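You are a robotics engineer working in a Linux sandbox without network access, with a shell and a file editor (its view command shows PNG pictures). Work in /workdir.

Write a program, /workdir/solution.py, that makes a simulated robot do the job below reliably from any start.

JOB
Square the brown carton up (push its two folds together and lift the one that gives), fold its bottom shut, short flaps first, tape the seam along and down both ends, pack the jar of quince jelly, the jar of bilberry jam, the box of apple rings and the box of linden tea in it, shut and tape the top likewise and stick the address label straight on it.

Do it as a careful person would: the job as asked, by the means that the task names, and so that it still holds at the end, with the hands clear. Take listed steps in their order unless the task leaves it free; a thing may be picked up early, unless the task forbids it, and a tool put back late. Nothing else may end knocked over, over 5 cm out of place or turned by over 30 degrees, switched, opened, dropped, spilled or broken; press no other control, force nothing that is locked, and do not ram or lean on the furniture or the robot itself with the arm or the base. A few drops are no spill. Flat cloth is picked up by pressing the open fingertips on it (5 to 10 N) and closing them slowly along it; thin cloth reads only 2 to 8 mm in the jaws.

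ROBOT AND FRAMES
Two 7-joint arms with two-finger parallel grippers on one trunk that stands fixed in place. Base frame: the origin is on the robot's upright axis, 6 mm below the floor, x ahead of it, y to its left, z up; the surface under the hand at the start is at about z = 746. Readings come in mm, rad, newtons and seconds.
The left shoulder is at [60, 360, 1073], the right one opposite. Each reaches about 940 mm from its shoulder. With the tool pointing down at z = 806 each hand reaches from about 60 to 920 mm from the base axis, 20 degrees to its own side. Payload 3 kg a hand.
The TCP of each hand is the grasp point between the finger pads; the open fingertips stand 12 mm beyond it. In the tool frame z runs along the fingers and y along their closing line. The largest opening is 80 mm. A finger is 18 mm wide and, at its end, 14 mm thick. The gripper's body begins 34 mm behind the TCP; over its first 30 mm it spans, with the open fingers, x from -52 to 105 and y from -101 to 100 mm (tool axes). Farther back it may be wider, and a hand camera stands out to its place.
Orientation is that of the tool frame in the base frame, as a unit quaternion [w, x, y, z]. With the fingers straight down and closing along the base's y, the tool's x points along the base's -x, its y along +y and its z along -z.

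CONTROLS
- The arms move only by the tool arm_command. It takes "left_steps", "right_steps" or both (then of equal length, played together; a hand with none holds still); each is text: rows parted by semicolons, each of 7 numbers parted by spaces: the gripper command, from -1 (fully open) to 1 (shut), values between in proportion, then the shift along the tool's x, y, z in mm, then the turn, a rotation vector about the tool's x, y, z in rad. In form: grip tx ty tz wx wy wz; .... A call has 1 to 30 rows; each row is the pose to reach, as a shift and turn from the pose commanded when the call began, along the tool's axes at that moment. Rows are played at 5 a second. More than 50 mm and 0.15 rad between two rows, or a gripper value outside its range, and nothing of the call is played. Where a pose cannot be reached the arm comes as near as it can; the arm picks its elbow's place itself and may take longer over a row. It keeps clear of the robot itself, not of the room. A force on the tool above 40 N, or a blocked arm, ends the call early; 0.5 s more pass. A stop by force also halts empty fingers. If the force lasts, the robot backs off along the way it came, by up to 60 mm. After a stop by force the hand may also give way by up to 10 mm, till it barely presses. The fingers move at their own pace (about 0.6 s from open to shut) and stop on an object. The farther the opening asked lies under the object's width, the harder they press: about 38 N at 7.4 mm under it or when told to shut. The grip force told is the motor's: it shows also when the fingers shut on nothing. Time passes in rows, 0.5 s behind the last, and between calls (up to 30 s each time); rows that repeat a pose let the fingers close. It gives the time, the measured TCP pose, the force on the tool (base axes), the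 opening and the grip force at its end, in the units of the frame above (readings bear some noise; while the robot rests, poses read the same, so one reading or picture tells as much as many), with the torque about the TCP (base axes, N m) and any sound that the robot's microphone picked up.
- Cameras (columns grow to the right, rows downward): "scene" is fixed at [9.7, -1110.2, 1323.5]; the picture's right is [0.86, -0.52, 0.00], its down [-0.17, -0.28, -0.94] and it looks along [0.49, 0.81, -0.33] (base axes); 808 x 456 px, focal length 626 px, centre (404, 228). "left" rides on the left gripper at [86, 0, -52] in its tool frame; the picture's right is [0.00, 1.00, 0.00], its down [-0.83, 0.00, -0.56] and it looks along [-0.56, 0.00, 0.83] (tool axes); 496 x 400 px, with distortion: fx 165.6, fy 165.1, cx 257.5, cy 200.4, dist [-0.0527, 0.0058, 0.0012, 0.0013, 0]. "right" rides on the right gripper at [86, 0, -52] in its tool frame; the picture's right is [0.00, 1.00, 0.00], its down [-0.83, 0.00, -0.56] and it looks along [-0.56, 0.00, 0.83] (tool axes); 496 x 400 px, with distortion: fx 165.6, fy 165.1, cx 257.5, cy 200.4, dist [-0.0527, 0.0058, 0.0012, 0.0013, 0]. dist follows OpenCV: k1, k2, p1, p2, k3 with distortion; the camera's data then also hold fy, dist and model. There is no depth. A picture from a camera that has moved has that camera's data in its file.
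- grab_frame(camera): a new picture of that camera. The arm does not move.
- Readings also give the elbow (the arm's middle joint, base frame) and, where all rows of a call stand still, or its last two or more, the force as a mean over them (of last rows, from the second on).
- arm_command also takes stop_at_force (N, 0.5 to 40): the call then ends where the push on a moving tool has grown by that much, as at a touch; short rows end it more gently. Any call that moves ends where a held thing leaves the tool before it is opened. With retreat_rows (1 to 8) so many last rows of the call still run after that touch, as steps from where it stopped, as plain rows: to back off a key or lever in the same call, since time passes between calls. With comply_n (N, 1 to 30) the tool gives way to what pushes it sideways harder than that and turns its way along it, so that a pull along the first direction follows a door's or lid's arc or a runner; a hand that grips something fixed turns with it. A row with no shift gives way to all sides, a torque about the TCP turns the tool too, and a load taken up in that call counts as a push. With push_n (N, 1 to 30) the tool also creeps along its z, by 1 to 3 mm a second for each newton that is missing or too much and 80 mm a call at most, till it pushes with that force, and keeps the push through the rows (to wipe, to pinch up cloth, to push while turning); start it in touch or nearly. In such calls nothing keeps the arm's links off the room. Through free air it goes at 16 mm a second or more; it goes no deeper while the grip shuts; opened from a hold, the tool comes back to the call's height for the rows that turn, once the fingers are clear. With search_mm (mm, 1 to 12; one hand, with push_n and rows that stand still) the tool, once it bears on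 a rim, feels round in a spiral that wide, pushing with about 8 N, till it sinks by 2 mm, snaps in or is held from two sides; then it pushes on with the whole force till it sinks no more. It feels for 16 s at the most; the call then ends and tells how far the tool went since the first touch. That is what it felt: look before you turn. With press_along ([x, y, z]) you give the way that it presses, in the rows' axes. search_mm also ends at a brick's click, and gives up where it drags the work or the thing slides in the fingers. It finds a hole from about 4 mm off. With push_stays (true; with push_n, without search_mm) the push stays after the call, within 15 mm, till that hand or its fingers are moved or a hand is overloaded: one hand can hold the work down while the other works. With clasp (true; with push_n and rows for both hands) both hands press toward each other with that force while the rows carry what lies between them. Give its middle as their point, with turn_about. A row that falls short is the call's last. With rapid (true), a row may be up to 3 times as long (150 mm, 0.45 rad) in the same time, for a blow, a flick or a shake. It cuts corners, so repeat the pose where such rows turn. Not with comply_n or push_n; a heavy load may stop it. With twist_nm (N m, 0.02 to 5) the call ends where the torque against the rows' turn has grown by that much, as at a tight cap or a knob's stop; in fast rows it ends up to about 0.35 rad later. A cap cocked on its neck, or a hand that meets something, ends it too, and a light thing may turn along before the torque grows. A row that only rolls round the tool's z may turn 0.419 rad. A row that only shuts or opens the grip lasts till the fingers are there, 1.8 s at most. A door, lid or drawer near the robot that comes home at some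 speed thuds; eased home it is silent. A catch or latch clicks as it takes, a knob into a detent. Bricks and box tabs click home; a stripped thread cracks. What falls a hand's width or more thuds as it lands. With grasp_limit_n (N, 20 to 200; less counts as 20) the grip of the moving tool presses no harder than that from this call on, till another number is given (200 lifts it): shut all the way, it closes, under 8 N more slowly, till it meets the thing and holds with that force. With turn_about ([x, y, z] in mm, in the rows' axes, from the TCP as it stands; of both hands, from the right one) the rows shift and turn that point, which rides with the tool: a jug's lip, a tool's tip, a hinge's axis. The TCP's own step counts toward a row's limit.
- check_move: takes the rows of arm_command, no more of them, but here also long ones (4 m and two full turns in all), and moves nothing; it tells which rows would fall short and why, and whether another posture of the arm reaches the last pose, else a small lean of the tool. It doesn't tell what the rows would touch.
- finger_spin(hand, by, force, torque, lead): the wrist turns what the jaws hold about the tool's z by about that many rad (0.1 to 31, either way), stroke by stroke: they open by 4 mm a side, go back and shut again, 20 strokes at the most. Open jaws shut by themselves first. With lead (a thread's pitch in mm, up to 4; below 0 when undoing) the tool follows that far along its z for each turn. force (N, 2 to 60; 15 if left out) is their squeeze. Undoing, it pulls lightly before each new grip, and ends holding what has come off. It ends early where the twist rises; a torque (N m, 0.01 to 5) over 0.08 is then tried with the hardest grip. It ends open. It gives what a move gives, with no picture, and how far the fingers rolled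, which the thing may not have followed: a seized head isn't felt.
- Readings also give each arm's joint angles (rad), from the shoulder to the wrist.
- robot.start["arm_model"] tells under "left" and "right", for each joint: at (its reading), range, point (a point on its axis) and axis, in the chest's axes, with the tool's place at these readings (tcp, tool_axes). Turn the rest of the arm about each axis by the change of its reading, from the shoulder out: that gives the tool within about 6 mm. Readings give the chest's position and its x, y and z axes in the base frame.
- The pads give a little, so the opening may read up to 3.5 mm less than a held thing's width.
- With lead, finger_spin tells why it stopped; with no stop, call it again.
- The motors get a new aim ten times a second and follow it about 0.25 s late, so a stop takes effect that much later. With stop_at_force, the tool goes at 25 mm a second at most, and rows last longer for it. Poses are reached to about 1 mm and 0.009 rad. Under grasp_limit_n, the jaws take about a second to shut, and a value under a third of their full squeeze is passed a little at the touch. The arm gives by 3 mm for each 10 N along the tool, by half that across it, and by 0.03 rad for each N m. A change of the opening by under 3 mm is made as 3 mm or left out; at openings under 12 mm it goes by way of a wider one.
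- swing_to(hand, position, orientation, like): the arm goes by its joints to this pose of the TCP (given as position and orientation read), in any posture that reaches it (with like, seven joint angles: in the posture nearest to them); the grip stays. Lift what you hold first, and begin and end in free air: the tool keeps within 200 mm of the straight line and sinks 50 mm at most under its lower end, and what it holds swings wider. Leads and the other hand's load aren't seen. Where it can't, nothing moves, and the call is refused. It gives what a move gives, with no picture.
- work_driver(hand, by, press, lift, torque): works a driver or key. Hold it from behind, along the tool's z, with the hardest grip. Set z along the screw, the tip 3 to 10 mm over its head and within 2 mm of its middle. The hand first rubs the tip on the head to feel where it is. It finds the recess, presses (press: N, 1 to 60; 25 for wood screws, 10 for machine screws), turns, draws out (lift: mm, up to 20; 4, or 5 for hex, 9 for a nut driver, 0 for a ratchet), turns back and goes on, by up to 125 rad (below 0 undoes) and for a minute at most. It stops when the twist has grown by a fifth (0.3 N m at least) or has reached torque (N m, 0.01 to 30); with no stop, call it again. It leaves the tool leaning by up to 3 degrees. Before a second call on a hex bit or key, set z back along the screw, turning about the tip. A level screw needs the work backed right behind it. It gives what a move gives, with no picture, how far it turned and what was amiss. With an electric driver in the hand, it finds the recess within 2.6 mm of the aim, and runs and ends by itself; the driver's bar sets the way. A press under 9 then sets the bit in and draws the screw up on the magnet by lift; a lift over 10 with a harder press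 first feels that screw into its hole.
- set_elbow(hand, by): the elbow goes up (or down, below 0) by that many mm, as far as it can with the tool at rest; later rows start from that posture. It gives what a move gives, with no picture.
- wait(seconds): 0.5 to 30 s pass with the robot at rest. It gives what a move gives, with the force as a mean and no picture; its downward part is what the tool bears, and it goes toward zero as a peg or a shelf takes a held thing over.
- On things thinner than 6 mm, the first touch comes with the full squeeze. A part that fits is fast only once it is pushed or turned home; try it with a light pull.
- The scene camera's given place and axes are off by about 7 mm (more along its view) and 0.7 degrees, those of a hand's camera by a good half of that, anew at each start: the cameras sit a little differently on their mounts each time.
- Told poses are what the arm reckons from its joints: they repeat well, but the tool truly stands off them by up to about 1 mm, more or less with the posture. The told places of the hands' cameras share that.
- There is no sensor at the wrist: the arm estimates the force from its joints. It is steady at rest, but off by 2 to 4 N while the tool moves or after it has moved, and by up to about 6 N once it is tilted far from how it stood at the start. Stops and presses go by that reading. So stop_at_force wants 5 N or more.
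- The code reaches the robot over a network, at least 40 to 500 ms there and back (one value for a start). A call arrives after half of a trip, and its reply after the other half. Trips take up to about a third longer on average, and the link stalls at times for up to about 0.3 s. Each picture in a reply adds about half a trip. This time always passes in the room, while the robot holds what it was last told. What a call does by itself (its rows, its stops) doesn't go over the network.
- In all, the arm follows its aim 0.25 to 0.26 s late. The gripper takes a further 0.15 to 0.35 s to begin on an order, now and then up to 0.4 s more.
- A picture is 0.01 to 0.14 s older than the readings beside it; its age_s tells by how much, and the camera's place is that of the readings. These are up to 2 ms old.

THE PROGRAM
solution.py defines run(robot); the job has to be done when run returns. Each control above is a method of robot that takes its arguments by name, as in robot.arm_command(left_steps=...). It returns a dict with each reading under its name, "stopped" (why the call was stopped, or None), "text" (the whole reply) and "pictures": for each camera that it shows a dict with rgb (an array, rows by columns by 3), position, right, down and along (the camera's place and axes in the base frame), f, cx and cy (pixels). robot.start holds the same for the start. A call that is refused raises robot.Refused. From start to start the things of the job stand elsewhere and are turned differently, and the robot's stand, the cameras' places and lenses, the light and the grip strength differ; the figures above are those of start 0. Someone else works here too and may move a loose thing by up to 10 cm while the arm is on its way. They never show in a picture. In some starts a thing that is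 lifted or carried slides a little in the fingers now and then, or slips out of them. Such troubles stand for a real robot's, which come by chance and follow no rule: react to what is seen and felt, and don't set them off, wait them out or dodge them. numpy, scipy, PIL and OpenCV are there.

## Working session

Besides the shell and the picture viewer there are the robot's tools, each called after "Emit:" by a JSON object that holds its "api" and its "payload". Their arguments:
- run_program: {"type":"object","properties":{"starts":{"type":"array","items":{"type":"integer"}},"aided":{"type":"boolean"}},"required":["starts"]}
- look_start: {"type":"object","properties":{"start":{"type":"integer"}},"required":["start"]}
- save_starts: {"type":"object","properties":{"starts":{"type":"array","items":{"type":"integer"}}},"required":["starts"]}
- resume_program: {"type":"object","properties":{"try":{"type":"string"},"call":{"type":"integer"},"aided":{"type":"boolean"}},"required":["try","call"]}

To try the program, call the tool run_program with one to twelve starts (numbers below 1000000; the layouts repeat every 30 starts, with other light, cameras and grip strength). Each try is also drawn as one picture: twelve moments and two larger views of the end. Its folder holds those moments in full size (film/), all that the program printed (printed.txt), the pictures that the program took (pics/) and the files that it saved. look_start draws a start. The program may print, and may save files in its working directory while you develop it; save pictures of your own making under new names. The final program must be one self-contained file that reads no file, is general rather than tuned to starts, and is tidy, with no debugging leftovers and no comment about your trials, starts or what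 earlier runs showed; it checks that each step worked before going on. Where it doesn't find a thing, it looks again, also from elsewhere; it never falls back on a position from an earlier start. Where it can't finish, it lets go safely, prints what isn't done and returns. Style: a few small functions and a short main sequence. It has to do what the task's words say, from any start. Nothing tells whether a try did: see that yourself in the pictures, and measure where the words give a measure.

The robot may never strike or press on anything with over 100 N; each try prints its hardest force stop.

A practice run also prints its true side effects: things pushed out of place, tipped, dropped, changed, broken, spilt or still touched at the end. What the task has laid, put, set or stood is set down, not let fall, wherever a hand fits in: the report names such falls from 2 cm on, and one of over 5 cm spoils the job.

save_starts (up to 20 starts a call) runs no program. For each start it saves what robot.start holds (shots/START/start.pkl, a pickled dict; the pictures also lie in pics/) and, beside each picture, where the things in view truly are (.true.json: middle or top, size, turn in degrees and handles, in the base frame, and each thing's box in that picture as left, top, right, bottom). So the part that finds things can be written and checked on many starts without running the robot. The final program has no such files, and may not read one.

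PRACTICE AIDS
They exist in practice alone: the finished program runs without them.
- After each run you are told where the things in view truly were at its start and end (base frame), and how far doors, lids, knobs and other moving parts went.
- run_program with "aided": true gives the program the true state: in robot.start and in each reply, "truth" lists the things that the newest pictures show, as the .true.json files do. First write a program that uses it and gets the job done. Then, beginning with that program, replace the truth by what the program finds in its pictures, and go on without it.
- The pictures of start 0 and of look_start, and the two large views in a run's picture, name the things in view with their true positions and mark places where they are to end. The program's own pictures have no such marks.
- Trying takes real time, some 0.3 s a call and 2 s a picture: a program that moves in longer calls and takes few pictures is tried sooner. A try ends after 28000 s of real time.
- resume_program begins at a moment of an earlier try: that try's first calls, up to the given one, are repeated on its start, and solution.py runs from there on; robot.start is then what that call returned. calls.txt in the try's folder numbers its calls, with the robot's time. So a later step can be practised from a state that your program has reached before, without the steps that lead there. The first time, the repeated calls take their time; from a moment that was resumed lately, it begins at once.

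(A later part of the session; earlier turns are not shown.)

```bash
cd /workdir; wc src/*.py; cat b.sh x.sh lg.sh sm.sh; cat dev/wrap.py
```

```text
   87   293  2159 src/a_geo.py
   86   599  4285 src/b_shapes.py
  192  1295 10336 src/c_vision.py
  159   861  7031 src/d_arms.py
  161   975  8159 src/e_bench.py
   79   553  3616 src/f_poses.py
  232  1413 11175 src/g_plan.py
  171   906  8402 src/h_carton.py
   94   546  4348 src/i_tape.py
   56   231  2155 src/j_pack.py
   76   388  3354 src/k_label.py
   30    99  1030 src/z_main.py
 1423  8159 66050 total
#!/bin/bash
# [WATCH=a,b] ./b.sh [LAST|-] [RUNPREFIXES(comma) STEP [AS]]
cd /workdir
{ cat src/*.py; echo "WATCH = [w for w in '$WATCH'.split(',') if w]"; L=${1:--}; [ "$L" = - ] && echo "LAST = None" || echo "LAST = '$L'"
cat dev/wrap.py
python3 - "$2" "$3" "$4" <<'PY'
import sys, glob, json
S = []
for p in filter(None, sys.argv[1].split(',')):
    for f in sorted(glob.glob('runs/%s*/state_%s.json' % (p, sys.argv[2]))):
        s = json.load(open(f)); s['step'] = sys.argv[3] or s['step']; S.append(s); print('resume', f.split('/')[1], s['calls'], file=sys.stderr)
print("STATES = json.loads('''%s''')" % json.dumps(S))
PY
} > solution.py
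python3 -m py_compile solution.py
#!/bin/bash
# ./x.sh dev/xN.py RUNPREFIX STEP [CALL]: run function trial(bench) from a saved state (CALL: resume elsewhere, arms as measured)
cd /workdir; ./b.sh - $2 $3 trial; { cat $1; echo "STEPS = [trial]"; [ -n "$4" ] && echo "STATES[0]['arms'] = {}; STATES[0]['calls'] = $4"; } >> solution.py; python3 -m py_compile solution.py
#!/bin/bash
# ./lg.sh RUNPREFIX FROMSTEP [grep -v pattern]
for D in /workdir/runs/$1*; do echo "#### $(basename $D)"; sed -n "/^===== $2/,\$p" $D/log.txt | sed -z 's/ *\n      pic/ | p/g' | grep -vE "${3:-NOTHING}" | sed -E 's/^(\[[0-9]+\]) [0-9]+s ([a-z_]+>)*/\1 /; s/-0([,)])/0\1/g; s/ e\(-?[01],-?[01],-?[01]\) F\(-?[0-5],-?[0-5],-?[0-5]\)//g; s/lb=(89|90) rb=(88|89|90) //; s/fb=(88|89|90) bb=(88|89|90) /B /; s/lt=(89|90) rt=(88|89|90) /S /; s/ft=(88|89|90) bt=(88|89|90) /T /;s/in_place/see/' | tr -s ' ' | cut -c1-${W:-250}; done
#!/bin/bash
# ./sm.sh N : summary of the last N runs
for D in $(ls -d /workdir/runs/* | tail -$1); do echo "#### $(basename $D) $(grep '^=====' $D/log.txt | awk '{printf "%s@%s ", $2, $4}') t=$(grep '^=====' $D/log.txt | tail -1 | awk '{print $6}')"; grep -E '^(FAILED|CRASH|RETRY|CHECK)|False|## [^h]' $D/log.txt | grep -vE 'CHECK tape (0.9|1.0)|square_up:[0-9]+ +## left hand out|False.*flat' | sed -E 's/^(\[[0-9]+\]) [0-9]+s ([a-z_]+>)*/\1 /' | tr -s ' ' | cut -c1-${W:-230} | tail -${T:-6}; done

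# ---- development wrapper
import base64, builtins, json, pickle, sys, time, traceback, zlib
np.set_printoptions(precision=1, suppress=True, linewidth=250)
_L = open('log.txt', 'w')
def print(*a): pass
def log(*a): builtins.print(*a, file=_L, flush=True)
NAMES = {'apple rings': ('box of apple rings', 90), 'linden tea': ('box of linden tea', 90), 'quince jelly': ('jar of quince jelly', 0), 'bilberry jam': ('jar of bilberry jam', 0), 'feeder': ('address label', 90), 'tape gun': ('blue tape gun', 0), 'leaflet': ('leaflet', 90)}
PIV = {'left bottom': (0, 120, 46.5), 'right bottom': (0, -120, 46.5), 'left top': (0, 120, -46.5), 'right top': (0, -120, -46.5),
       'front bottom': (85, 0, 50.5), 'back bottom': (-85, 0, 50.5), 'front top': (85, 0, -50.5), 'back top': (-85, 0, -50.5)}
def f1(v, n=0): return '(' + ','.join('%.*f' % (n, x) for x in v) + ')'
def fp(T): return f1([*T[:2, 3], yaw_of(T)], 1)
def carton_truth(t):
    got = {n: t['brown carton ' + n + ' flap'] for n in PIV if 'brown carton ' + n + ' flap' in t}
    s = ' '.join('%s%s=%.0f' % (n[0], n.split()[1][0], g['now']) for n, g in got.items() if abs(g['now']) > 2)
    w = [t[n]['now'] if 'back' not in n else 180 - t[n]['now'] for n in t if n.endswith(' wall') and 'now' in t[n]]
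    if w: s += ' w=%.0f' % w[0]
    if w and w[0] < 70:
        c = t.get('brown carton inside')
        if c and 'top' in c: s += ' flat' + fp(level(*c['top'], c['yaw'] + 90) @ shift(44.5, -85))
    else:
        for p, q in (('', ' back wall'), (' left wall', ' right wall')):
            p, q = t.get('brown carton' + p), t.get('brown carton' + q)
            if p and q: s += ' c' + f1(np.add(p['centre'], q['centre']) / 2, 1); break
        c = t.get('brown carton') or t.get('brown carton inside')
        if c and 'yaw' in c: s += ' yaw%.0f' % wrap(c['yaw'] + 90, 180)
    return s
def where():
    fs = [f for f in traceback.extract_stack()[:-2] if f.name not in ('call', 'move', 'lead', 'run', '<module>', '<listcomp>', 'spy', 'look') and f.filename == where.__code__.co_filename]
    return '>'.join(dict.fromkeys(f.name for f in fs[-3:])) + ':%d' % ([f.lineno for f in fs if f.name not in ('travel', 'home', 'bear', 'grip', 'swing', 'approach', 'locate')] or [0])[-1]
class Spy:
    def __init__(s, robot, n):
        s.r, s.n, s.start, s.Refused, s.truth, s.fresh = robot, n, robot.start, robot.Refused, {}, {}
    def __getattr__(s, name):
        def spy(**k):
            s.n += 1
            r = getattr(s.r, name)(**k)
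            if name == 'grab_frame':
                t = {t['name']: t for t in r.get('truth') or []}; s.truth.update(t); s.fresh.update(t)
                return r
            if 'left_position' not in r: return r
            s.fresh = {}; s.pending = (s.n, where(), [h for h in SIDE if h + '_steps' in k], r)
            return r
        return spy
def report(arms):
    n, w, hands, r = arms.robot.pending
    extra = [l for l in r['text'].split('\n') if l and not l.startswith(('left_', 'right_', 'chest', 'time_s', 'truth', 'stops so far', 'left joints allow', 'right joints allow', 'hardest press'))]
    if 'home' in w and not extra or 'look_around' in w and not extra: return
    log('[%d] %.0fs %s' % (n, r['time_s'], w), *('%s%s e%s F%s g%.0f' % (h[0].upper(), f1(r[h + '_position']), f1((arms.pose(h) - arms.aimed[h])[:3, 3]), f1(r[h + '_force']), r[h + '_finger_gap']) for h in hands), *('E%s' % f1(r[h + '_elbow']) for h in ['left'] if abs(r[h + '_elbow'][1]) > 470), ('## ' + ' | '.join(extra)[:330]) if extra else '')
def patch():
    move, call, in_place, locate = Arms.move, Arms.call, Bench.in_place, Bench.locate
    def spy(self, *a, **k):
        move(self, *a, **k); report(self)
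        if any(w in self.robot.pending[1] for w in WATCH) and 'home' not in self.robot.pending[1]:
            inside = any(w in self.robot.pending[1] for w in ('pack_', 'deliver'))
            self.robot.grab_frame(camera=self.robot.pending[2][0] if inside else 'scene'); log('      pic', self.robot.n, carton_truth(self.robot.fresh), *(['label' + f1([*t['centre'], t['yaw'], t['tilt'], *t['foot_top_z']]) for t in [self.robot.fresh.get('address label')] if t and 'label' in self.robot.pending[1]]), *(n[:3] + f1([*t['centre'], t['yaw'], t['tilt']]) for n in GOODS for t in [self.robot.fresh.get(NAMES[n][0])] if inside and t and abs(t['centre'][1]) < 150))
    Arms.move = spy
    def spy(self, *a, **k):
        try: call(self, *a, **k)
        except Failed: report(self); log('   q', [self.reply[h + '_joint angles'] for h in SIDE]); raise
        if 'leant' in self.reply['text']: report(self)
    Arms.call = spy
    def seen(b, name):
        t = b.arms.robot.fresh
        if name == 'carton': return carton_truth(t)
        t = t.get(NAMES[name][0]) if name in NAMES else None
        return t and f1([*t['centre'], t['yaw'] + NAMES[name][1], t['tilt']])
    global fit
    fit0 = fit; Q = []
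    def fit(*a, **k):
        r = fit0(*a, **k); Q.append(r[1]); return r
    def spy(self, name, *a, **k):
        Q.clear(); r = in_place(self, name, *a, **k); log('   [%d] in_place' % self.arms.robot.n, name, r, f1([max(Q[:len(self.forms(name))]), max(Q[-len(self.forms(name)):])], 2).replace('0.', '.'), fp(self.at[name]), 'true', seen(self, name)); return r
    Bench.in_place = spy
    fallen = Bench.find_fallen
    def spy(self, name, *a):
        Q.clear()
        try: fallen(self, name, *a)
        finally: log('CHECK fallen', name, f1(np.reshape(Q, (-1, 5)).max(1), 2), f1(size_of(self, name)), fp(self.at[name]), 'true', [f1([*t['centre'], t['yaw'], t['tilt']]) for t in [self.arms.robot.truth.get(NAMES[name][0])] if t])
    Bench.find_fallen = spy
def freeze(v):
    if isinstance(v, Part): return ('PART', v.colours, v.corners.tolist())
    if isinstance(v, np.ndarray): return ('ARR', (v.round().astype(int) if v.size > 3000 else v).tolist())
    if isinstance(v, dict): return {k: freeze(x) for k, x in v.items()}
    if isinstance(v, list):
        for n, g in [*globals().items(), *(('SHAPES[%r]' % k, x) for k, x in SHAPES.items()), *(('FORMS[%d][%d]' % (i, j), x) for i, f in enumerate(FORMS) for j, x in enumerate(f))]:
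            if g is v: return ('NAME', n)
        return [freeze(x) for x in v]
    return v.item() if isinstance(v, np.generic) else v
def thaw(v):
    if isinstance(v, dict): return {k: thaw(x) for k, x in v.items()}
    if isinstance(v, list) and v:
        if v[0] == 'PART': return Part(tuple(v[1]), np.array(v[2]))
        if v[0] == 'ARR': return np.array(v[1])
        if v[0] == 'NAME': return eval(v[1])
        return [thaw(x) for x in v]
    return v
def run(robot):
    STATE = min(STATES, key=lambda s: abs(s.get('t', 0) - robot.start['time_s']) + norm(np.array(s.get('p', (0, 0, 0))) - robot.start['left_position'])) if STATES and robot.start['time_s'] > 0 else None
    patch(); spy = Spy(robot, STATE['calls'] if STATE else 0); bench = Bench(spy)
    steps = [s if callable(s) else s[0] for s in STEPS]; names = [s.__name__ for s in steps]
    if STATE:
        vars(bench).update(thaw(STATE['bench'])); vars(bench.arms).update(thaw(STATE['arms']))
    try:
        for act in steps[names.index(STATE['step']) if STATE else 0: names.index(LAST) + 1 if LAST else None] + [None]:
            name = act.__name__ if act else (names + ['end'])[names.index(LAST or names[-1]) + 1]
            json.dump(dict(step=name, calls=spy.n, t=bench.arms.reply['time_s'], p=list(bench.arms.reply['left_position']), bench=freeze({k: v for k, v in vars(bench).items() if k != 'arms'}), arms=freeze(dict(aimed=bench.arms.aimed, opening=bench.arms.opening))), open('state_%s.json' % name, 'w'))
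            log('=====', name, 'call', spy.n, 't', bench.arms.reply['time_s'])
            if act and not attempt(bench, act): raise Failed('gave up')
            if name == 'survey':
                json.dump(spy.truth, open('truth.json', 'w'))
                log('top %.1f' % bench.top, [t['foot_top_z'][0] for n, t in spy.truth.items() if 'quince' in n], *(n + fp(p) for n, p in bench.at.items()))
            if name == 'make_room' and act: log(*(n + fp(p) + ' room %.0f' % bench.room(apply(p, spaces()[n]), FIXED).min() for n, p in bench.spots.items()))
    except Failed as e:
        log('FAILED', name, str(e)[:200]); builtins.print('FAILED', name)
    except Exception:
        log('CRASH', traceback.format_exc()[-900:]); builtins.print('CRASH', name)
    for c in ('scene', 'left', 'right'): spy.grab_frame(camera=c)
    log('END', carton_truth(spy.fresh))
```

```bash
cd /workdir; cat src/a_geo.py src/b_shapes.py src/d_arms.py
```

```text
"""Erect a flat carton, tape its bottom, pack it, tape its top and label it.

Lengths are in mm, angles in degrees, and poses are 4 x 4 matrices in the base frame.
"""
import itertools
from contextlib import suppress

import cv2
import numpy as np
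from numpy.linalg import inv, norm
from scipy.optimize import least_squares
from scipy.spatial import ConvexHull, KDTree
from scipy.spatial.transform import Rotation

# ------------------------------------------------------------------ geometry

X, Y, Z = np.eye(3)
SIDE = {'left': 1, 'right': -1}


def sin(deg):
    return np.sin(np.radians(deg))


def cos(deg):
    return np.cos(np.radians(deg))


def wrap(deg, period=360):
    return (deg + period / 2) % period - period / 2


def shift(x=0.0, y=0.0, z=0.0):
    pose = np.eye(4)
    pose[:3, 3] = x, y, z
    return pose


def turn(axis, deg):
    pose = np.eye(4)
    pose[:3, :3] = Rotation.from_rotvec(np.radians(deg) * np.asarray(axis)).as_matrix()
    return pose


def level(x, y, z, yaw):
    """An upright frame at a point."""
    return shift(x, y, z) @ turn(Z, yaw)


def above(pose, height):
    return shift(z=height) @ pose


def yaw_of(pose):
    return np.degrees(np.arctan2(pose[1, 0], pose[0, 0]))


def apply(pose, points):
    return np.asarray(points, float) @ pose[:3, :3].T + pose[:3, 3]


def step(start, end):
    """The shift and the rotation vector (rad) from one pose to another, in the axes of the first."""
    change = inv(start) @ end
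    return change[:3, 3], Rotation.from_matrix(change[:3, :3]).as_rotvec()


def between(start, end, part):
    move, spin = step(start, end)
    return start @ shift(*move * part) @ turn(spin, np.degrees(part))


def apart(a, b, lever=100):
    """How far two poses differ, with a turn counted at the given lever."""
    move, spin = step(a, b)
    return norm(move) + lever * norm(spin)


def grid(*axes):
    """All combinations of the given coordinates, one point a row."""
    return np.array(list(itertools.product(*axes)), float)


def disc(x, y, radius, *heights):
    return np.array([(x + radius * cos(a), y + radius * sin(a), z) for z in heights for a in range(0, 360, 15)])


# ------------------------------------------------------------------ what things look like

# log(R/G), log(G/B) and log brightness, relative to the gripper's white shell
COLOURS = {'table': (-.21, -.15, -.45), 'card': (.23, .41, -.45), 'gold': (.18, .85, -.3), 'white': (0, .03, .1),
           'green': (-.2, .42, -.35), 'black': (-.05, -.04, -1.3), 'blue': (-.48, -.44, -.6), 'tape': (.42, .74, -.5),
           'glare': (.02, .47, .32)}
BROWN, GOLD = ('card', 'tape'), ('gold', 'glare')

HALF_LENGTH, HALF_WIDTH, WALL, FLAP, CARD = 120, 85, 101, 86.5, 4
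BOTTOM_RIM, TOP_RIM = FLAP + WALL, CARD + WALL  # heights of the upper hinges, with the bottom up or the top up


class Part:
    """A convex piece of a thing, in a frame that stands on the table."""

    def __init__(self, colours, corners):
        self.colours, self.corners = colours, corners
        self.faces = np.unique(ConvexHull(corners).equations.round(3), axis=0)

    def distance(self, points):
        return (points @ self.faces[:, :3].T + self.faces[:, 3]).max(-1)


def block(colours, depth, width, low, high):
    return Part(colours, grid((-depth / 2, depth / 2), (-width / 2, width / 2), (low, high)))


def posed(parts, pose):
    return [Part(part.colours, apply(pose, part.corners)) for part in parts]


def jar(lid, filling=()):
    return [Part((), disc(0, 0, 26, 0, 48)), Part(filling, disc(0, 0, 23, 4, 42)), Part(lid, disc(0, 0, 22, 52, 62))]


def box(colours, depth, width, height):
    return [block(colours, depth, width, 0, height), block(('white',), .76 * depth, .66 * width, height - 1, height)]


def skewed(part, across, angle):
    """The carton's shape where it stands out of square by an angle."""
    lever = (part.corners - part.corners.mean(0)) @ across
    return [Part(part.colours, part.corners - np.outer(lever, Y) * sin(angle))]


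SHAPES = {
    'feeder': [block((), 114, 76, 0, 75), Part(('black',), grid((-33, 85), (-60, 60), (0, 72))),
               block(('white',), 114, 76, 74, 75)],
    'tape gun': [Part(('blue',), grid((-153, -20), (-27.5, -5.5), (14, 44))), Part(BROWN, disc(38, 9.5, 53, 5, 53)),
                 Part(('blue',), disc(38, 9.5, 37, 53, 55)), Part(('black', *BROWN), disc(142.5, -51.5, 11, 4, 54))],
    'leaflet': [Part(('white',), np.vstack([grid((0, 3), (-210, 210), (0,)), grid((182,), (-210, 210), (265,))]))],
    'apple rings': box(('green',), 85, 52, 40),
    'linden tea': box((*GOLD, 'card'), 75, 48, 36),
    'quince jelly': jar(GOLD),
    'bilberry jam': jar(('white',)),
}
FLAT = [Part(BROWN, np.vstack([grid((-134, 134), (202,), (0, 8)), grid((-137, 137), (33, -205.5), (0, 13))]))]
TUBE = [skewed(block(BROWN, 274, 246, 0, 178), Z, angle) for angle in range(0, 16, 3)]
ON_FLAPS = [skewed(block(BROWN, 177, 244, 0, 273), X, angle) for angle in range(0, 16, 3)]
BOTTOM_UP = skewed(block(BROWN, 177, 246, 0, BOTTOM_RIM + 1), X, 2)
OPEN = skewed(block(BROWN, 177, 246, 0, 189), X, -2)
TOP_UP = skewed(block(BROWN, 177, 246, 0, TOP_RIM + 1), X, -2)
LABEL = [block(('white',), 114, 76, -1, 0)]
GUN_ON_EDGE = posed(SHAPES['tape gun'], turn(X, -90))
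LEAFLET_FOOT = [Part(('white',), grid((0, 30), (-210, 210), (0, 1)))]
FORMS = [TUBE, ON_FLAPS]
BOXES, JARS = ('apple rings', 'linden tea'), ('quince jelly', 'bilberry jam')
GOODS, FIXED = BOXES + JARS, ('feeder', 'tape gun', 'leaflet')
ON_SIDE = shift(-31, 0, 26) @ turn(Y, 90)
TUMBLED = {
    'apple rings': [[block(('green', 'white'), a, b, 0, c)] for a, b, c in ((85, 52, 40), (85, 40, 52), (52, 40, 85))],
    'linden tea': [[block((*GOLD, 'white'), a, b, 0, c)] for a, b, c in ((75, 48, 36), (75, 36, 48), (48, 36, 75))],
    'quince jelly': [posed(jar(GOLD, BROWN), ON_SIDE)],
    'bilberry jam': [posed(jar(('white',), ('black',)), ON_SIDE)],
    'tape gun': [],
}


def hand_parts(gap):
    """The corners of the fingers, the body, the camera and the wrist, in the tool's frame."""
    fingers = [np.vstack([grid((-9, 9), (s * gap / 2, s * (gap / 2 + 14)), (12,)),
                          grid((-11, 11), (s * gap / 2, s * (gap / 2 + 26)), (-14, -34))]) for s in (1, -1)]
    return fingers + [grid((-32, 32), (-101, 101), (-34, -100)), grid((-52, -32), (-35, 35), (-40, -100)),
                      grid((66, 105), (-20, 20), (-34, -72)), grid((-50, 50), (-50, 50), (-100, -260))]


# ------------------------------------------------------------------ the arms

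DOWN = turn(Y, 180)
HOME_JOINTS = [0.1, 0, 0, 2.3, 0, 1.0, 0.1]


class Failed(Exception):
    """A step did not work."""


class Blocked(Failed):
    """A hand has met something."""


class Slipped(Failed):
    """What was held has left the fingers."""


def aim(hand, lean=0, twist=0, pitch=0):
    """Fingers down, then: pitch lifts the camera, twist swings it outward, lean lays the wrist outward."""
    return turn(X, -SIDE[hand] * lean) @ turn(Z, -SIDE[hand] * twist) @ turn(Y, pitch) @ DOWN


def tips(point, orientation, x=0, y=0):
    """The tool pose that puts a spot of the fingertips' plane on a point."""
    return shift(*point) @ orientation @ shift(-x, -y, -12)


def both(pose_of, *args, frame=np.eye(4)):
    return {hand: frame @ pose_of(hand, *args) for hand in SIDE}


def moved(change, poses):
    return {hand: change @ pose for hand, pose in poses.items()}


def twist_of(hand, pose):
    """A pose's twist, within the turn that the wrist can make."""
    _, _, z, w = Rotation.from_matrix((pose @ DOWN)[:3, :3]).as_quat()
    return wrap(-SIDE[hand] * 2 * np.degrees(np.arctan2(z, w)) - 45) + 45


def strain(hand, pose):
    """Zero where a hand is at ease; it grows toward the ends of the reach and of the wrist."""
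    x, y, _ = apply(pose, (0, 0, -207)) * (1, SIDE[hand], 1) - (60, 360, 0)
    reach, wrist = np.hypot(x, y), twist_of(hand, pose) + np.degrees(np.arctan2(y, x)) - 45
    outward = pose[:2, 2] @ (x, SIDE[hand] * y) / reach
    return max(0, abs(wrist) - 135) + max(0, abs(reach - 530) - 200) + 200 * max(0, outward - .3)


def eased(hand, pose):
    """A hand that points down close to its shoulder is tilted about the TCP, so that the elbow need not fold fully."""
    for _ in range(3 if pose[2, 2] < -.8 else 0):
        x, y, z = apply(pose, (0, 0, -207)) - (60, SIDE[hand] * 360, 1073)
        cramped = max(0, 228 - np.hypot(np.hypot(x, y) - 88, z))
        pose = pose @ turn(np.array([-y, x, 0]) / np.hypot(x, y) @ pose[:3, :3], cramped / 3.6)
    return pose


class Arms:
    """Moves both hands through poses in the base frame."""

    def __init__(self, robot):
        self.robot, self.reply, self.heard = robot, robot.start, ''
        self.aimed = both(self.pose)
        self.opening = dict.fromkeys(SIDE, 80)

    def pose(self, hand):
        pose = shift(*self.reply[hand + '_position'])
        pose[:3, :3] = Rotation.from_quat(np.roll(self.reply[hand + '_orientation'], -1)).as_matrix()
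        return pose

    def gap(self, hand):
        return self.reply[hand + '_finger_gap']

    def call(self, control, **arguments):
        try:
            self.reply = getattr(self.robot, control)(**arguments)
        except self.robot.Refused as refusal:
            raise Failed(str(refusal))
        text, stopped = self.reply['text'], self.reply['stopped']
        self.heard += ' '.join(line for line in text.splitlines() if 'heard' in line)
        if stopped or 'out of reach' in text and control != 'set_elbow':
            self.aimed = both(self.pose)
            why = stopped or 'a pose was out of reach'
            raise (Slipped if 'left the tool' in why else Blocked if 'force' in why else Failed)(why)

    def row(self, hand, pose):
        numbers = [1 - self.opening[hand] / 40, *np.concatenate(step(self.aimed[hand], pose))]
        return ' '.join(f'{number:.5f}' for number in numbers)

    def move(self, *waypoints, speed=220, spin=40, **options):
        """Go through waypoints, each a dict of poses by hand, at speed (mm/s) and spin (deg/s) at the most."""
        rows = [{hand: self.aimed[hand] for waypoint in waypoints for hand in waypoint}]
        for waypoint in waypoints:
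            start, end = rows[-1], {**rows[-1], **waypoint}
            steps = [step(start[hand], end[hand]) for hand in start]
            count = int(5 * max(max(norm(way) / speed, np.degrees(norm(angle)) / spin) for way, angle in steps)) + 1
            rows += [{hand: eased(hand, between(start[hand], end[hand], (i + 1) / count)) for hand in start}
                     for i in range(count)]
        rows.append(rows[-1])
        for first in range(1, len(rows), 30):
            batch = rows[first:first + 30]
            steps = {hand + '_steps': '; '.join(self.row(hand, row[hand]) for row in batch) for hand in batch[0]}
            self.call('arm_command', **steps, **options)
            self.aimed.update(batch[-1])

    def lead(self, hand, *poses, **options):
        self.move(*({hand: pose} for pose in poses), **options)

    def feel(self, hand, pose, early=0):
        """Go gently to a pose. A touch ends the move, and may come that much early."""
        try:
            self.lead(hand, pose, stop_at_force=12)
        except Blocked:
            if apart(self.pose(hand), pose, 0) > early:
                raise

    def grip(self, hands, gap, limit=200):
        self.opening.update(dict.fromkeys(hands, gap))
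        self.move(*[{hand: self.aimed[hand] for hand in hands}] * 3, grasp_limit_n=limit)

    def let_go(self, hands):
        """Open the fingers a little and draw the hands back along them."""
        for hand in hands:
            self.grip([hand], min(80, self.gap(hand) + 22))
            self.lead(hand, self.aimed[hand] @ shift(z=-70), speed=100)
            self.opening[hand] = 80

    def swing(self, hand, pose):
        orientation = np.roll(Rotation.from_matrix(pose[:3, :3]).as_quat(), 1)
        self.call('swing_to', hand=hand, position=pose[:3, 3].tolist(), orientation=orientation.tolist(),
                  like=HOME_JOINTS)
        self.aimed[hand] = pose

    def travel(self, goals, height):
        """Rise to a height, cross over with the wrists turning the way that they can, and come down to the goals."""
        def high(poses):
            return {hand: above(poses[hand], max(0, height - poses[hand][2, 3])) for hand in goals}
        start, end, middle = high(self.aimed), high(goals), {}
        for hand in goals:
            middle[hand] = between(start[hand], end[hand], .5)
            twists = twist_of(hand, start[hand]), twist_of(hand, end[hand])
            if np.ptp(twists) > 140:
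                middle[hand] = shift(*middle[hand][:3, 3]) @ aim(hand, twist=np.mean(twists))
        self.move(start, middle, end, goals)

    def bear(self, hands, direction, depth, point=(0, 0, 12), slack=12):
        """Creep along a direction till each hand is held back by depth: a light, springy press."""
        gone = 0
        while gone < depth + slack:
            missing = {hand: depth - apply(self.aimed[hand] - self.pose(hand), point) @ direction for hand in hands}
            if max(map(abs, missing.values())) < .8:
                return {hand: self.aimed[hand] for hand in hands}
            self.move({hand: shift(*direction * missing[hand]) @ self.aimed[hand] for hand in hands}, speed=15)
            gone += max(map(abs, missing.values()))
        raise Failed('there was nothing to press on')
```

```bash
cd /workdir; cat src/e_bench.py src/g_plan.py
```

```text
# ------------------------------------------------------------------ the table and what stands on it

# Places of the left hand's camera (x, y, z), with the hand's twist and pitch; the right hand mirrors them.
SURVEY = [(500, 190, 1150, 0, -9), (420, 200, 1150, 0, -48), (500, 450, 1150, 0, -19),
          (560, 420, 1150, 90, -24), (640, 330, 1150, 170, -19), (600, 230, 1150, 90, 0)]


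class Bench:
    """What is known of the table and the things on it."""

    def __init__(self, robot):
        self.arms = Arms(robot)
        self.mounts = dict.fromkeys(SIDE, np.eye(4))
        self.shapes = {**SHAPES, 'carton': FLAT}
        self.at, self.spots, self.hand_for = {}, {}, {'feeder': 'left', 'tape gun': 'right'}
        self.top, self.table, self.busy = self.arms.pose('left')[2, 3] - 330, None, None

    def look(self, hands=SIDE):
        return [View(hand, self.arms.robot.grab_frame(camera=hand)['pictures'][hand], self.arms.gap(hand),
                     self.mounts[hand]) for hand in hands]

    def look_around(self):
        views = []
        for x, y, z, twist, pitch in SURVEY:
            self.arms.move({hand: shift(x, side * y, z) @ aim(hand, 0, twist, pitch) @ shift(*-CAMERA[:3, 3])
                            for hand, side in SIDE.items()})
            views += self.look()
        return views

    def travel(self, goals, height=330):
        self.arms.travel(goals, self.top + height)

    def home(self, hands=SIDE, out=290):
        """Take the hands up and aside, into an easy posture."""
        height = max(330, size_of(self, 'carton')[2] + 170)
        goals = {hand: shift(470, SIDE[hand] * out, self.top + height) @ DOWN for hand in hands}
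        self.travel(goals, height)
        for hand in hands:
            self.arms.swing(hand, goals[hand])

    def inset(self, points):
        """How far points lie inside the table's edge."""
        return -self.table.distance(points * (1, 1, 0))

    def room(self, points, names):
        """The distance of each point from the nearest of the named things."""
        return np.min([part.distance(apply(inv(self.at[name]), points))
                       for name in names for part in self.shapes[name]], 0, initial=1e3)

    def search(self, name, form, views, free_height=False):
        """Find a thing round where it was last, or anywhere on the table. Gives its pose and how well it fits."""
        def vacant(points):
            return (self.inset(points) > -30) & (self.room(points + Z * 20, set(self.at) - {name, 'carton'}) > 12)
        last = self.at.get(name, shift(650))
        reach = (360, 360) if name in self.at else (520, 820)
        candidates = scan(LEAFLET_FOOT if name == 'leaflet' else form, views, (*last[:2, 3], self.top), reach, vacant)
        if name not in ('tape gun', 'feeder', *JARS):
            candidates = [(pose @ turn(Z, 180 * (pose[:3, 0] @ last[:3, 0] < 0)), score) for pose, score in candidates]
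        return best_fit(form, views, candidates, free_height)

    def forms(self, name):
        """The shapes that a thing may have now."""
        return next((forms for forms in FORMS if self.shapes[name] in forms), [self.shapes[name]])

    def in_place(self, name, views, within=15):
        """Whether the views show a thing near where it was; if so, its pose and form are brought up to date."""
        def best_form(start):
            return max(((*fit(form, views, start), form) for form in self.forms(name)), key=lambda found: found[1])
        pose, quality, form = best_form(self.at[name])
        if quality < .7:
            elsewhere = best_form(self.search(name, self.shapes[name], views)[0])
            if elsewhere[1] > quality + .1 * (quality > .38):
                pose, quality, form = elsewhere
        off = apart(pose, self.at[name], 0)
        if quality < (.28 if off < 6 else .38) or off > within:
            return False
        self.at[name], self.shapes[name] = pose, form
        return True

    def unmoved(self, name):
        """A quick check that tolerates a poor view and changes nothing."""
        pose, quality = fit(self.shapes[name], self.look(), self.at[name])
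        return quality > .25 and apart(pose, self.at[name], 0) < 10

    def locate(self, name):
        """Find a thing with the hands out of the way, looking from more places if need be."""
        views = []
        for look in (self.look, self.look_around):
            self.home()
            views += [view for view in look() if self.hand_for.get(name, view.hand) == view.hand]
            if self.in_place(name, views, within=350):
                return self.at[name]
        raise Failed(f'the {name} is not to be seen')

    def find_fallen(self, name, pose):
        """Find a thing that has fallen from a pose, whichever side it has landed on."""
        self.at[name] = level(*pose[:2, 3], self.top, yaw_of(pose))
        self.home()
        views = [view for view in self.look() + self.look_around() if view.hand == self.hand_for[name]]
        found = [(*self.search(name, form, views), form) for form in [SHAPES[name], *TUMBLED[name]]]
        pose, quality, form = max(found, key=lambda one: one[1] + .1 * (one is found[0]))
        if quality < .3:
            raise Failed(f'the {name} has fallen out of sight')
        self.at[name], self.shapes[name] = pose, form

    def lying(self, name):
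        return name in JARS and self.shapes[name] is not SHAPES[name]

    def approach(self, name, hover, height=330):
        """Bring hands to hover(), a dict of poses, and follow the thing if it has been moved meanwhile."""
        for _ in range(3):
            self.travel(hover(), height)
            if self.in_place(name, self.look(hover())):
                return self.at[name]
            self.locate(name)
        raise Failed(f'the {name} is not where it seems to be')


def find_table(bench, views):
    """The table's rough height is where the views agree on its colour."""
    plane = grid(range(100, 1300, 8), range(-900, 900, 8), (0,)).reshape(150, -1, 3)
    shares = {z: share(views, ('table',), plane + Z * z) for z in range(690, 800, 6)}
    bench.top = min(shares, key=lambda z: np.sum(shares[z] * (1 - shares[z])))
    patches = cv2.connectedComponents(np.uint8(shares[bench.top] > .7))[1]
    large = (np.bincount(patches.ravel()) > 800)[patches] & (patches > 0)
    corners = cv2.boxPoints(cv2.minAreaRect(plane[large][:, :2].astype(np.float32)))
    bench.table = Part((), np.array([(x, y, z) for x, y in corners for z in (-1e3, 1e3)]))


def slots_on_left(flat, views):
    """Whether the dark slots between the flaps lie left of the flat carton's middle."""
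    def brightness(side):
        lines = grid([*range(-120, -60, 5), *range(65, 125, 5)], side * np.arange(22, 46), (12,)).reshape(24, 24, 3)
        pixels = [view.project(apply(flat, lines)) for view in views]
        across = sum(sample(view.smooth[..., 0], spots).mean(0) for view, spots in zip(views, pixels)
                     if sample(view.free, spots).min() > .99)
        return np.min(across) / (np.max(across) + 1)
    return brightness(1) < brightness(-1)


def survey(bench):
    """Calibrate the hands' cameras, and find the table and everything on it."""
    bench.mounts, bench.at = dict.fromkeys(SIDE, np.eye(4)), {}
    views = bench.look() + bench.look_around()
    bench.mounts = calibrate(views)
    for view in views:
        view.pose = view.pose @ bench.mounts[view.hand]
    find_table(bench, views)
    for name, form in bench.shapes.items():
        bench.at[name], _ = bench.search(name, form, views, free_height=True)
    bench.top = np.median([bench.at[name][2, 3] for name in (*GOODS, 'feeder', 'tape gun')]) - .5
    for name, pose in bench.at.items():
        bench.at[name], quality = fit(bench.shapes[name], views, above(pose, bench.top - pose[2, 3]))
        if quality < .35:
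            raise Failed(f'the {name} is not to be seen')
    if not slots_on_left(bench.at['carton'], views):
        bench.at['carton'] = bench.at['carton'] @ turn(Z, 180)
    for pair in (BOXES, JARS):
        bench.hand_for.update(zip(sorted(pair, key=lambda name: -bench.at[name][1, 3]), SIDE))


# ------------------------------------------------------------------ where to work

# The places (x, y, yaw) of the carton at which the arms can do each part of the work, and the ideal one.
# For taping they lie on an arc about the right shoulder, where neither the wrist nor the elbow comes to its end.
PLACES = {'squaring': (grid(range(440, 631, 15), range(-50, 141, 15), range(-24, 25, 6)), (530, 50, 0)),
          'folding': (grid(range(440, 601, 10), range(-90, 61, 10), (0,)), (510, 0, 0)),
          'taping': ([(60 + r * cos(a), r * sin(a) - 360, a + 54) for r in range(620, 671, 10) for a in range(34, 58)],
                     (510, 90, 99))}


def filled(corners, spacing):
    """Points that fill the box round some corners."""
    return grid(*(np.linspace(low, high, int((high - low) / spacing) + 2)
                  for low, high in zip(corners.min(0), corners.max(0))))


def hand_cloud(poses, gap=80, spacing=35):
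    points = np.vstack([filled(part, spacing) for part in hand_parts(gap)])
    return np.vstack([apply(pose, points) for pose in poses])


def thinned(*clouds):
    points = np.vstack(clouds)
    return points[np.unique((points / 30).round(), axis=0, return_index=True)[1]]


def spaces():
    """The space that each part of the work takes up, as points in the carton's frame."""
    squaring = [*both(fold_side).values(), fold_push('left', 92), flap_tuck(80), *both(clasp, 105, -45, 25).values()]
    folding = [pose for poses in (both(clasp, 104, -180, 25), both(clasp, 86, 0, 25),
                                  both(long_pinch, 70, frame=shift(z=WALL))) for pose in poses.values()]
    labelling = [turn(Z, 90) @ above(LABEL_PLACE, 18) @ label_pinch(68)]
    taping = [level(0, 0, TOP_RIM + CARD, -90) @ gun_at(*place) for place in (TO_FAR_END[-1], CUT[0], CUT[-1])]
    gun = apply(inv(GUN_GRIP), np.vstack([part.corners for part in SHAPES['tape gun']]))
    return {'squaring': thinned(apply(inv(FLAT_TO_TUBE), filled(FLAT[0].corners, 30)), hand_cloud(squaring)),
            'folding': thinned(*(disc(0, 0, r, 10, 100) for r in (50, 100, 152)), hand_cloud(folding + labelling)),
            'taping': thinned(filled(TOP_UP[0].corners, 30), *(apply(pose, gun) for pose in taping), hand_cloud(taping))}


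def choose_spot(bench, space, places, ideal):
    """The place near the ideal one that keeps a space clear of what stays put, with the carton well on the table."""
    def cost(place):
        spot = level(*place[:2], bench.top, place[2])
        room = bench.room(apply(spot, space), FIXED).min()
        tight = max(0, 25 - room) + 3 * max(0, 8 - room) + 2 * max(0, 115 - bench.inset(spot[:3, 3]))
        return tight + norm(np.subtract(place, ideal) * (1, 1, 6)) / 12
    x, y, yaw = min(places, key=cost)
    return level(x, y, bench.top, yaw)


def slide_path(bench, start, goal):
    """Poses that take the flat carton to a goal, by the way that keeps it farthest from what stays put."""
    sheet = filled(FLAT[0].corners, 30)[::2]
    spin = wrap(yaw_of(goal) - yaw_of(start))

    def path(x, y, part):
        via = shift(x, y) @ start @ turn(Z, part * spin)
        return [between(a, b, t) for a, b in ((start, via), (via, goal)) for t in np.linspace(1 / 6, 1, 6)]

    def cost(poses):
        room = bench.room(np.array([apply(pose, sheet) for pose in poses]), FIXED).min(1)
        middles = np.array([start, *poses])[:, :3, 3]
        return (np.sum(np.maximum(0, 20 - room) ** 2) + np.sum(np.maximum(0, 100 - bench.inset(middles)) ** 2)
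                + norm(np.diff(middles, axis=0), axis=1).sum())
    return min((path(*via) for via in grid(range(-120, 81, 40), range(-120, 121, 40), (0, .5))), key=cost)


def plan(bench):
    """Choose where to square, fold and tape the carton. Gives the points that have to be clear for that."""
    space = spaces()
    bench.spots = {work: choose_spot(bench, space[work], *PLACES[work]) for work in space}
    start = bench.at['carton']
    path = [start] + slide_path(bench, start, bench.spots['squaring'] @ inv(FLAT_TO_TUBE))
    return np.vstack([apply(bench.spots[work], space[work]) for work in space]
                     + [thinned(*(apply(pose, filled(FLAT[0].corners, 30)) for pose in path))])


# ------------------------------------------------------------------ carrying the goods


def size_of(bench, name):
    return np.ptp(np.vstack([part.corners for part in bench.shapes[name]]), axis=0)


def width_of(bench, name):
    """How wide a thing is where it is gripped."""
    return 22 if name == 'tape gun' else 44 if name in JARS else size_of(bench, name)[1]


def grip_room(bench, name, grip):
    """The least distance of the open hand at a grip from any other thing, or from a wall beside the table."""
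    points = hand_cloud([grip, above(grip, 60)], width_of(bench, name) + 20, 20)
    sideways = bench.inset(points * Y + bench.table.corners.mean(0) * X)
    return min(bench.room(points, set(bench.at) - {name}).min(), sideways.min() + 80)


def grip_cost(bench, name, grip):
    """Near zero for a grip that is easy to reach and leaves room to every other thing."""
    hand, room = bench.hand_for[name], grip_room(bench, name, grip)
    return strain(hand, grip) + abs(twist_of(hand, grip) - 20) / 90 + max(0, 15 - room) + 10 * max(0, 7 - room)


def grips_on(bench, name):
    """The grips on the gun's handle, on a jar's lid or across a box. A lying jar is taken aslant."""
    if name == 'tape gun':
        grips = [shift(4) @ GUN_GRIP]
    elif bench.lying(name):
        grips = [shift(30, 0, 27) @ turn(Y, tilt) @ turn(Z, yaw) @ DOWN for tilt, yaw in ((22, 180), (47, 0))]
    else:
        yaws = range(0, 360, 15 if name in JARS else 180)
        grips = [level(0, 0, size_of(bench, name)[2] - 5, yaw) @ DOWN for yaw in yaws]
    return [bench.at[name] @ grip for grip in grips]


def choose_grip(bench, name):
    return min(grips_on(bench, name), key=lambda grip: grip_cost(bench, name, grip))


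def drag_clear(bench, name, grip):
    """Drag a thing under the shut fingertips to where there is room for a grip."""
    arms, hand, start = bench.arms, bench.hand_for[name], bench.at[name]
    body = apply(start, filled(bench.shapes[name][0].corners, 25))

    def cost(way):
        room = bench.room(body + np.linspace(way / 6, way, 6)[:, None], set(bench.at) - {name}).min(1)
        tight = np.maximum(0, 6 - room).sum() + max(0, 50 - bench.inset(start[:3, 3] + way))
        return 5 * tight + grip_cost(bench, name, shift(*way) @ grip) + norm(way) / 10
    way = shift(*min(grid(range(-140, 141, 20), range(-140, 141, 20), (0,)), key=cost))
    press = min((start @ tips((0, 0, size_of(bench, name)[2]), turn(Z, yaw) @ DOWN) for yaw in range(0, 360, 30)),
                key=lambda pose: grip_cost(bench, name, pose))
    arms.opening[hand] = 0
    bench.travel({hand: above(press, 12)}, 150)
    arms.lead(hand, press, speed=20)
    press = arms.bear([hand], -Z, 2.5)[hand]
    arms.lead(hand, way @ press, above(way @ press, 60), speed=50)
    bench.at[name] = way @ start


def close_in(bench, name):
    """Come down round a thing and shut the fingers; the gun's handle is slid along till its roll bears on them."""
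    arms, hand, width = bench.arms, bench.hand_for[name], width_of(bench, name)
    back = shift(*bench.at[name][:3, 0] * (0 if name in GOODS else -16))
    arms.opening[hand] = width + 20
    bench.travel({hand: above(back @ choose_grip(bench, name), 45)}, 130)
    if not bench.in_place(name, bench.look([hand]), within=6):
        raise Blocked(f'the {name} has moved')
    grip = min(grips_on(bench, name), key=lambda pose: apart(pose, arms.aimed[hand]))
    arms.feel(hand, back @ grip)
    if name not in GOODS:
        arms.grip([hand], width + 8)
        arms.lead(hand, grip, speed=25)
    arms.grip([hand], 0, 20 if name in GOODS else 200)
    if abs(arms.gap(hand) - width) > 5:
        raise Blocked(f'the {name} is not between the fingers')
    return grip


def take(bench, name):
    """Grip a thing, wherever it has got to meanwhile. Gives the grip."""
    arms, hand = bench.arms, bench.hand_for[name]
    for _ in range(6):
        arms.opening[hand] = 80
        bench.approach(name, lambda: {hand: above(choose_grip(bench, name), 85)})
        grip = choose_grip(bench, name)
        try:
            if name not in BOXES or grip_room(bench, name, grip) > 4:
                return close_in(bench, name)
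            drag_clear(bench, name, grip)
        except Blocked:
            arms.let_go([hand])
            bench.locate(name)
    raise Failed(f'the {name} could not be gripped')


def set_down(bench, name, held, place):
    """Stand a held thing on the table and let go of it."""
    arms, hand, grip = bench.arms, bench.hand_for[name], place @ inv(held)
    bench.travel({hand: above(grip, 40)})
    arms.feel(hand, grip, 20)
    arms.let_go([hand])
    bench.at[name] = place


def carry(bench, name, use, put_back=False):
    """Pick a thing up for use(held), with held its pose in the hand, and fetch it again if it slips."""
    arms, hand, origin, used = bench.arms, bench.hand_for[name], None, False
    for _ in range(5):
        grip = take(bench, name)
        held = inv(grip) @ bench.at[name]
        origin = bench.at[name] if origin is None else origin
        try:
            arms.lead(hand, above(grip, 100), speed=100)
            if bench.lying(name):
                bench.shapes[name], held = SHAPES[name], held @ ON_SIDE
                park(bench, name, held)
                continue
            if not used:
                use(held)
                used = True
            return set_down(bench, name, held, origin) if put_back else None
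        except Slipped:
            arms.opening[hand] = 80
            bench.find_fallen(name, arms.pose(hand) @ held)
        except Failed:
            set_down(bench, name, held, origin)
            raise
    raise Failed(f'the {name} keeps slipping')


def park(bench, name, held):
    """Set a held thing down near by, well on the table and out of the way."""
    start = bench.at[name]
    places = grid(range(280, 960, 20), SIDE[bench.hand_for[name]] * np.arange(0, 700, 20), (bench.top,))
    others, inset = bench.room(places + Z * 10, set(bench.at) - {name}), bench.inset(places)
    cost = (4 * np.maximum(0, 75 - KDTree(bench.busy).query(places + Z * 45)[0]) + np.maximum(0, 85 - others)
            + 4 * np.maximum(0, 40 - inset) + np.maximum(0, 150 - inset) / 4 + norm(places - start[:3, 3], axis=1) / 30)
    options = [(cost[i] + abs(spin) / 40, level(*places[i], yaw_of(start) + spin))
               for i in np.argsort(cost)[:80:2] for spin in range(-180, 180, 30)]
    _, place = min(options, key=lambda option: option[0] + 2 * grip_cost(bench, name, option[1] @ inv(held)))
    set_down(bench, name, held, place)


def make_room(bench):
    """Set aside the goods that stand where the work is to be done."""
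    bench.busy = plan(bench)
    for name in sorted(GOODS, key=lambda name: -size_of(bench, name)[2]):
        if bench.room(bench.busy, [name]).min() < 18:
            bench.home()
            carry(bench, name, lambda held: park(bench, name, held))
            bench.locate(name)
```

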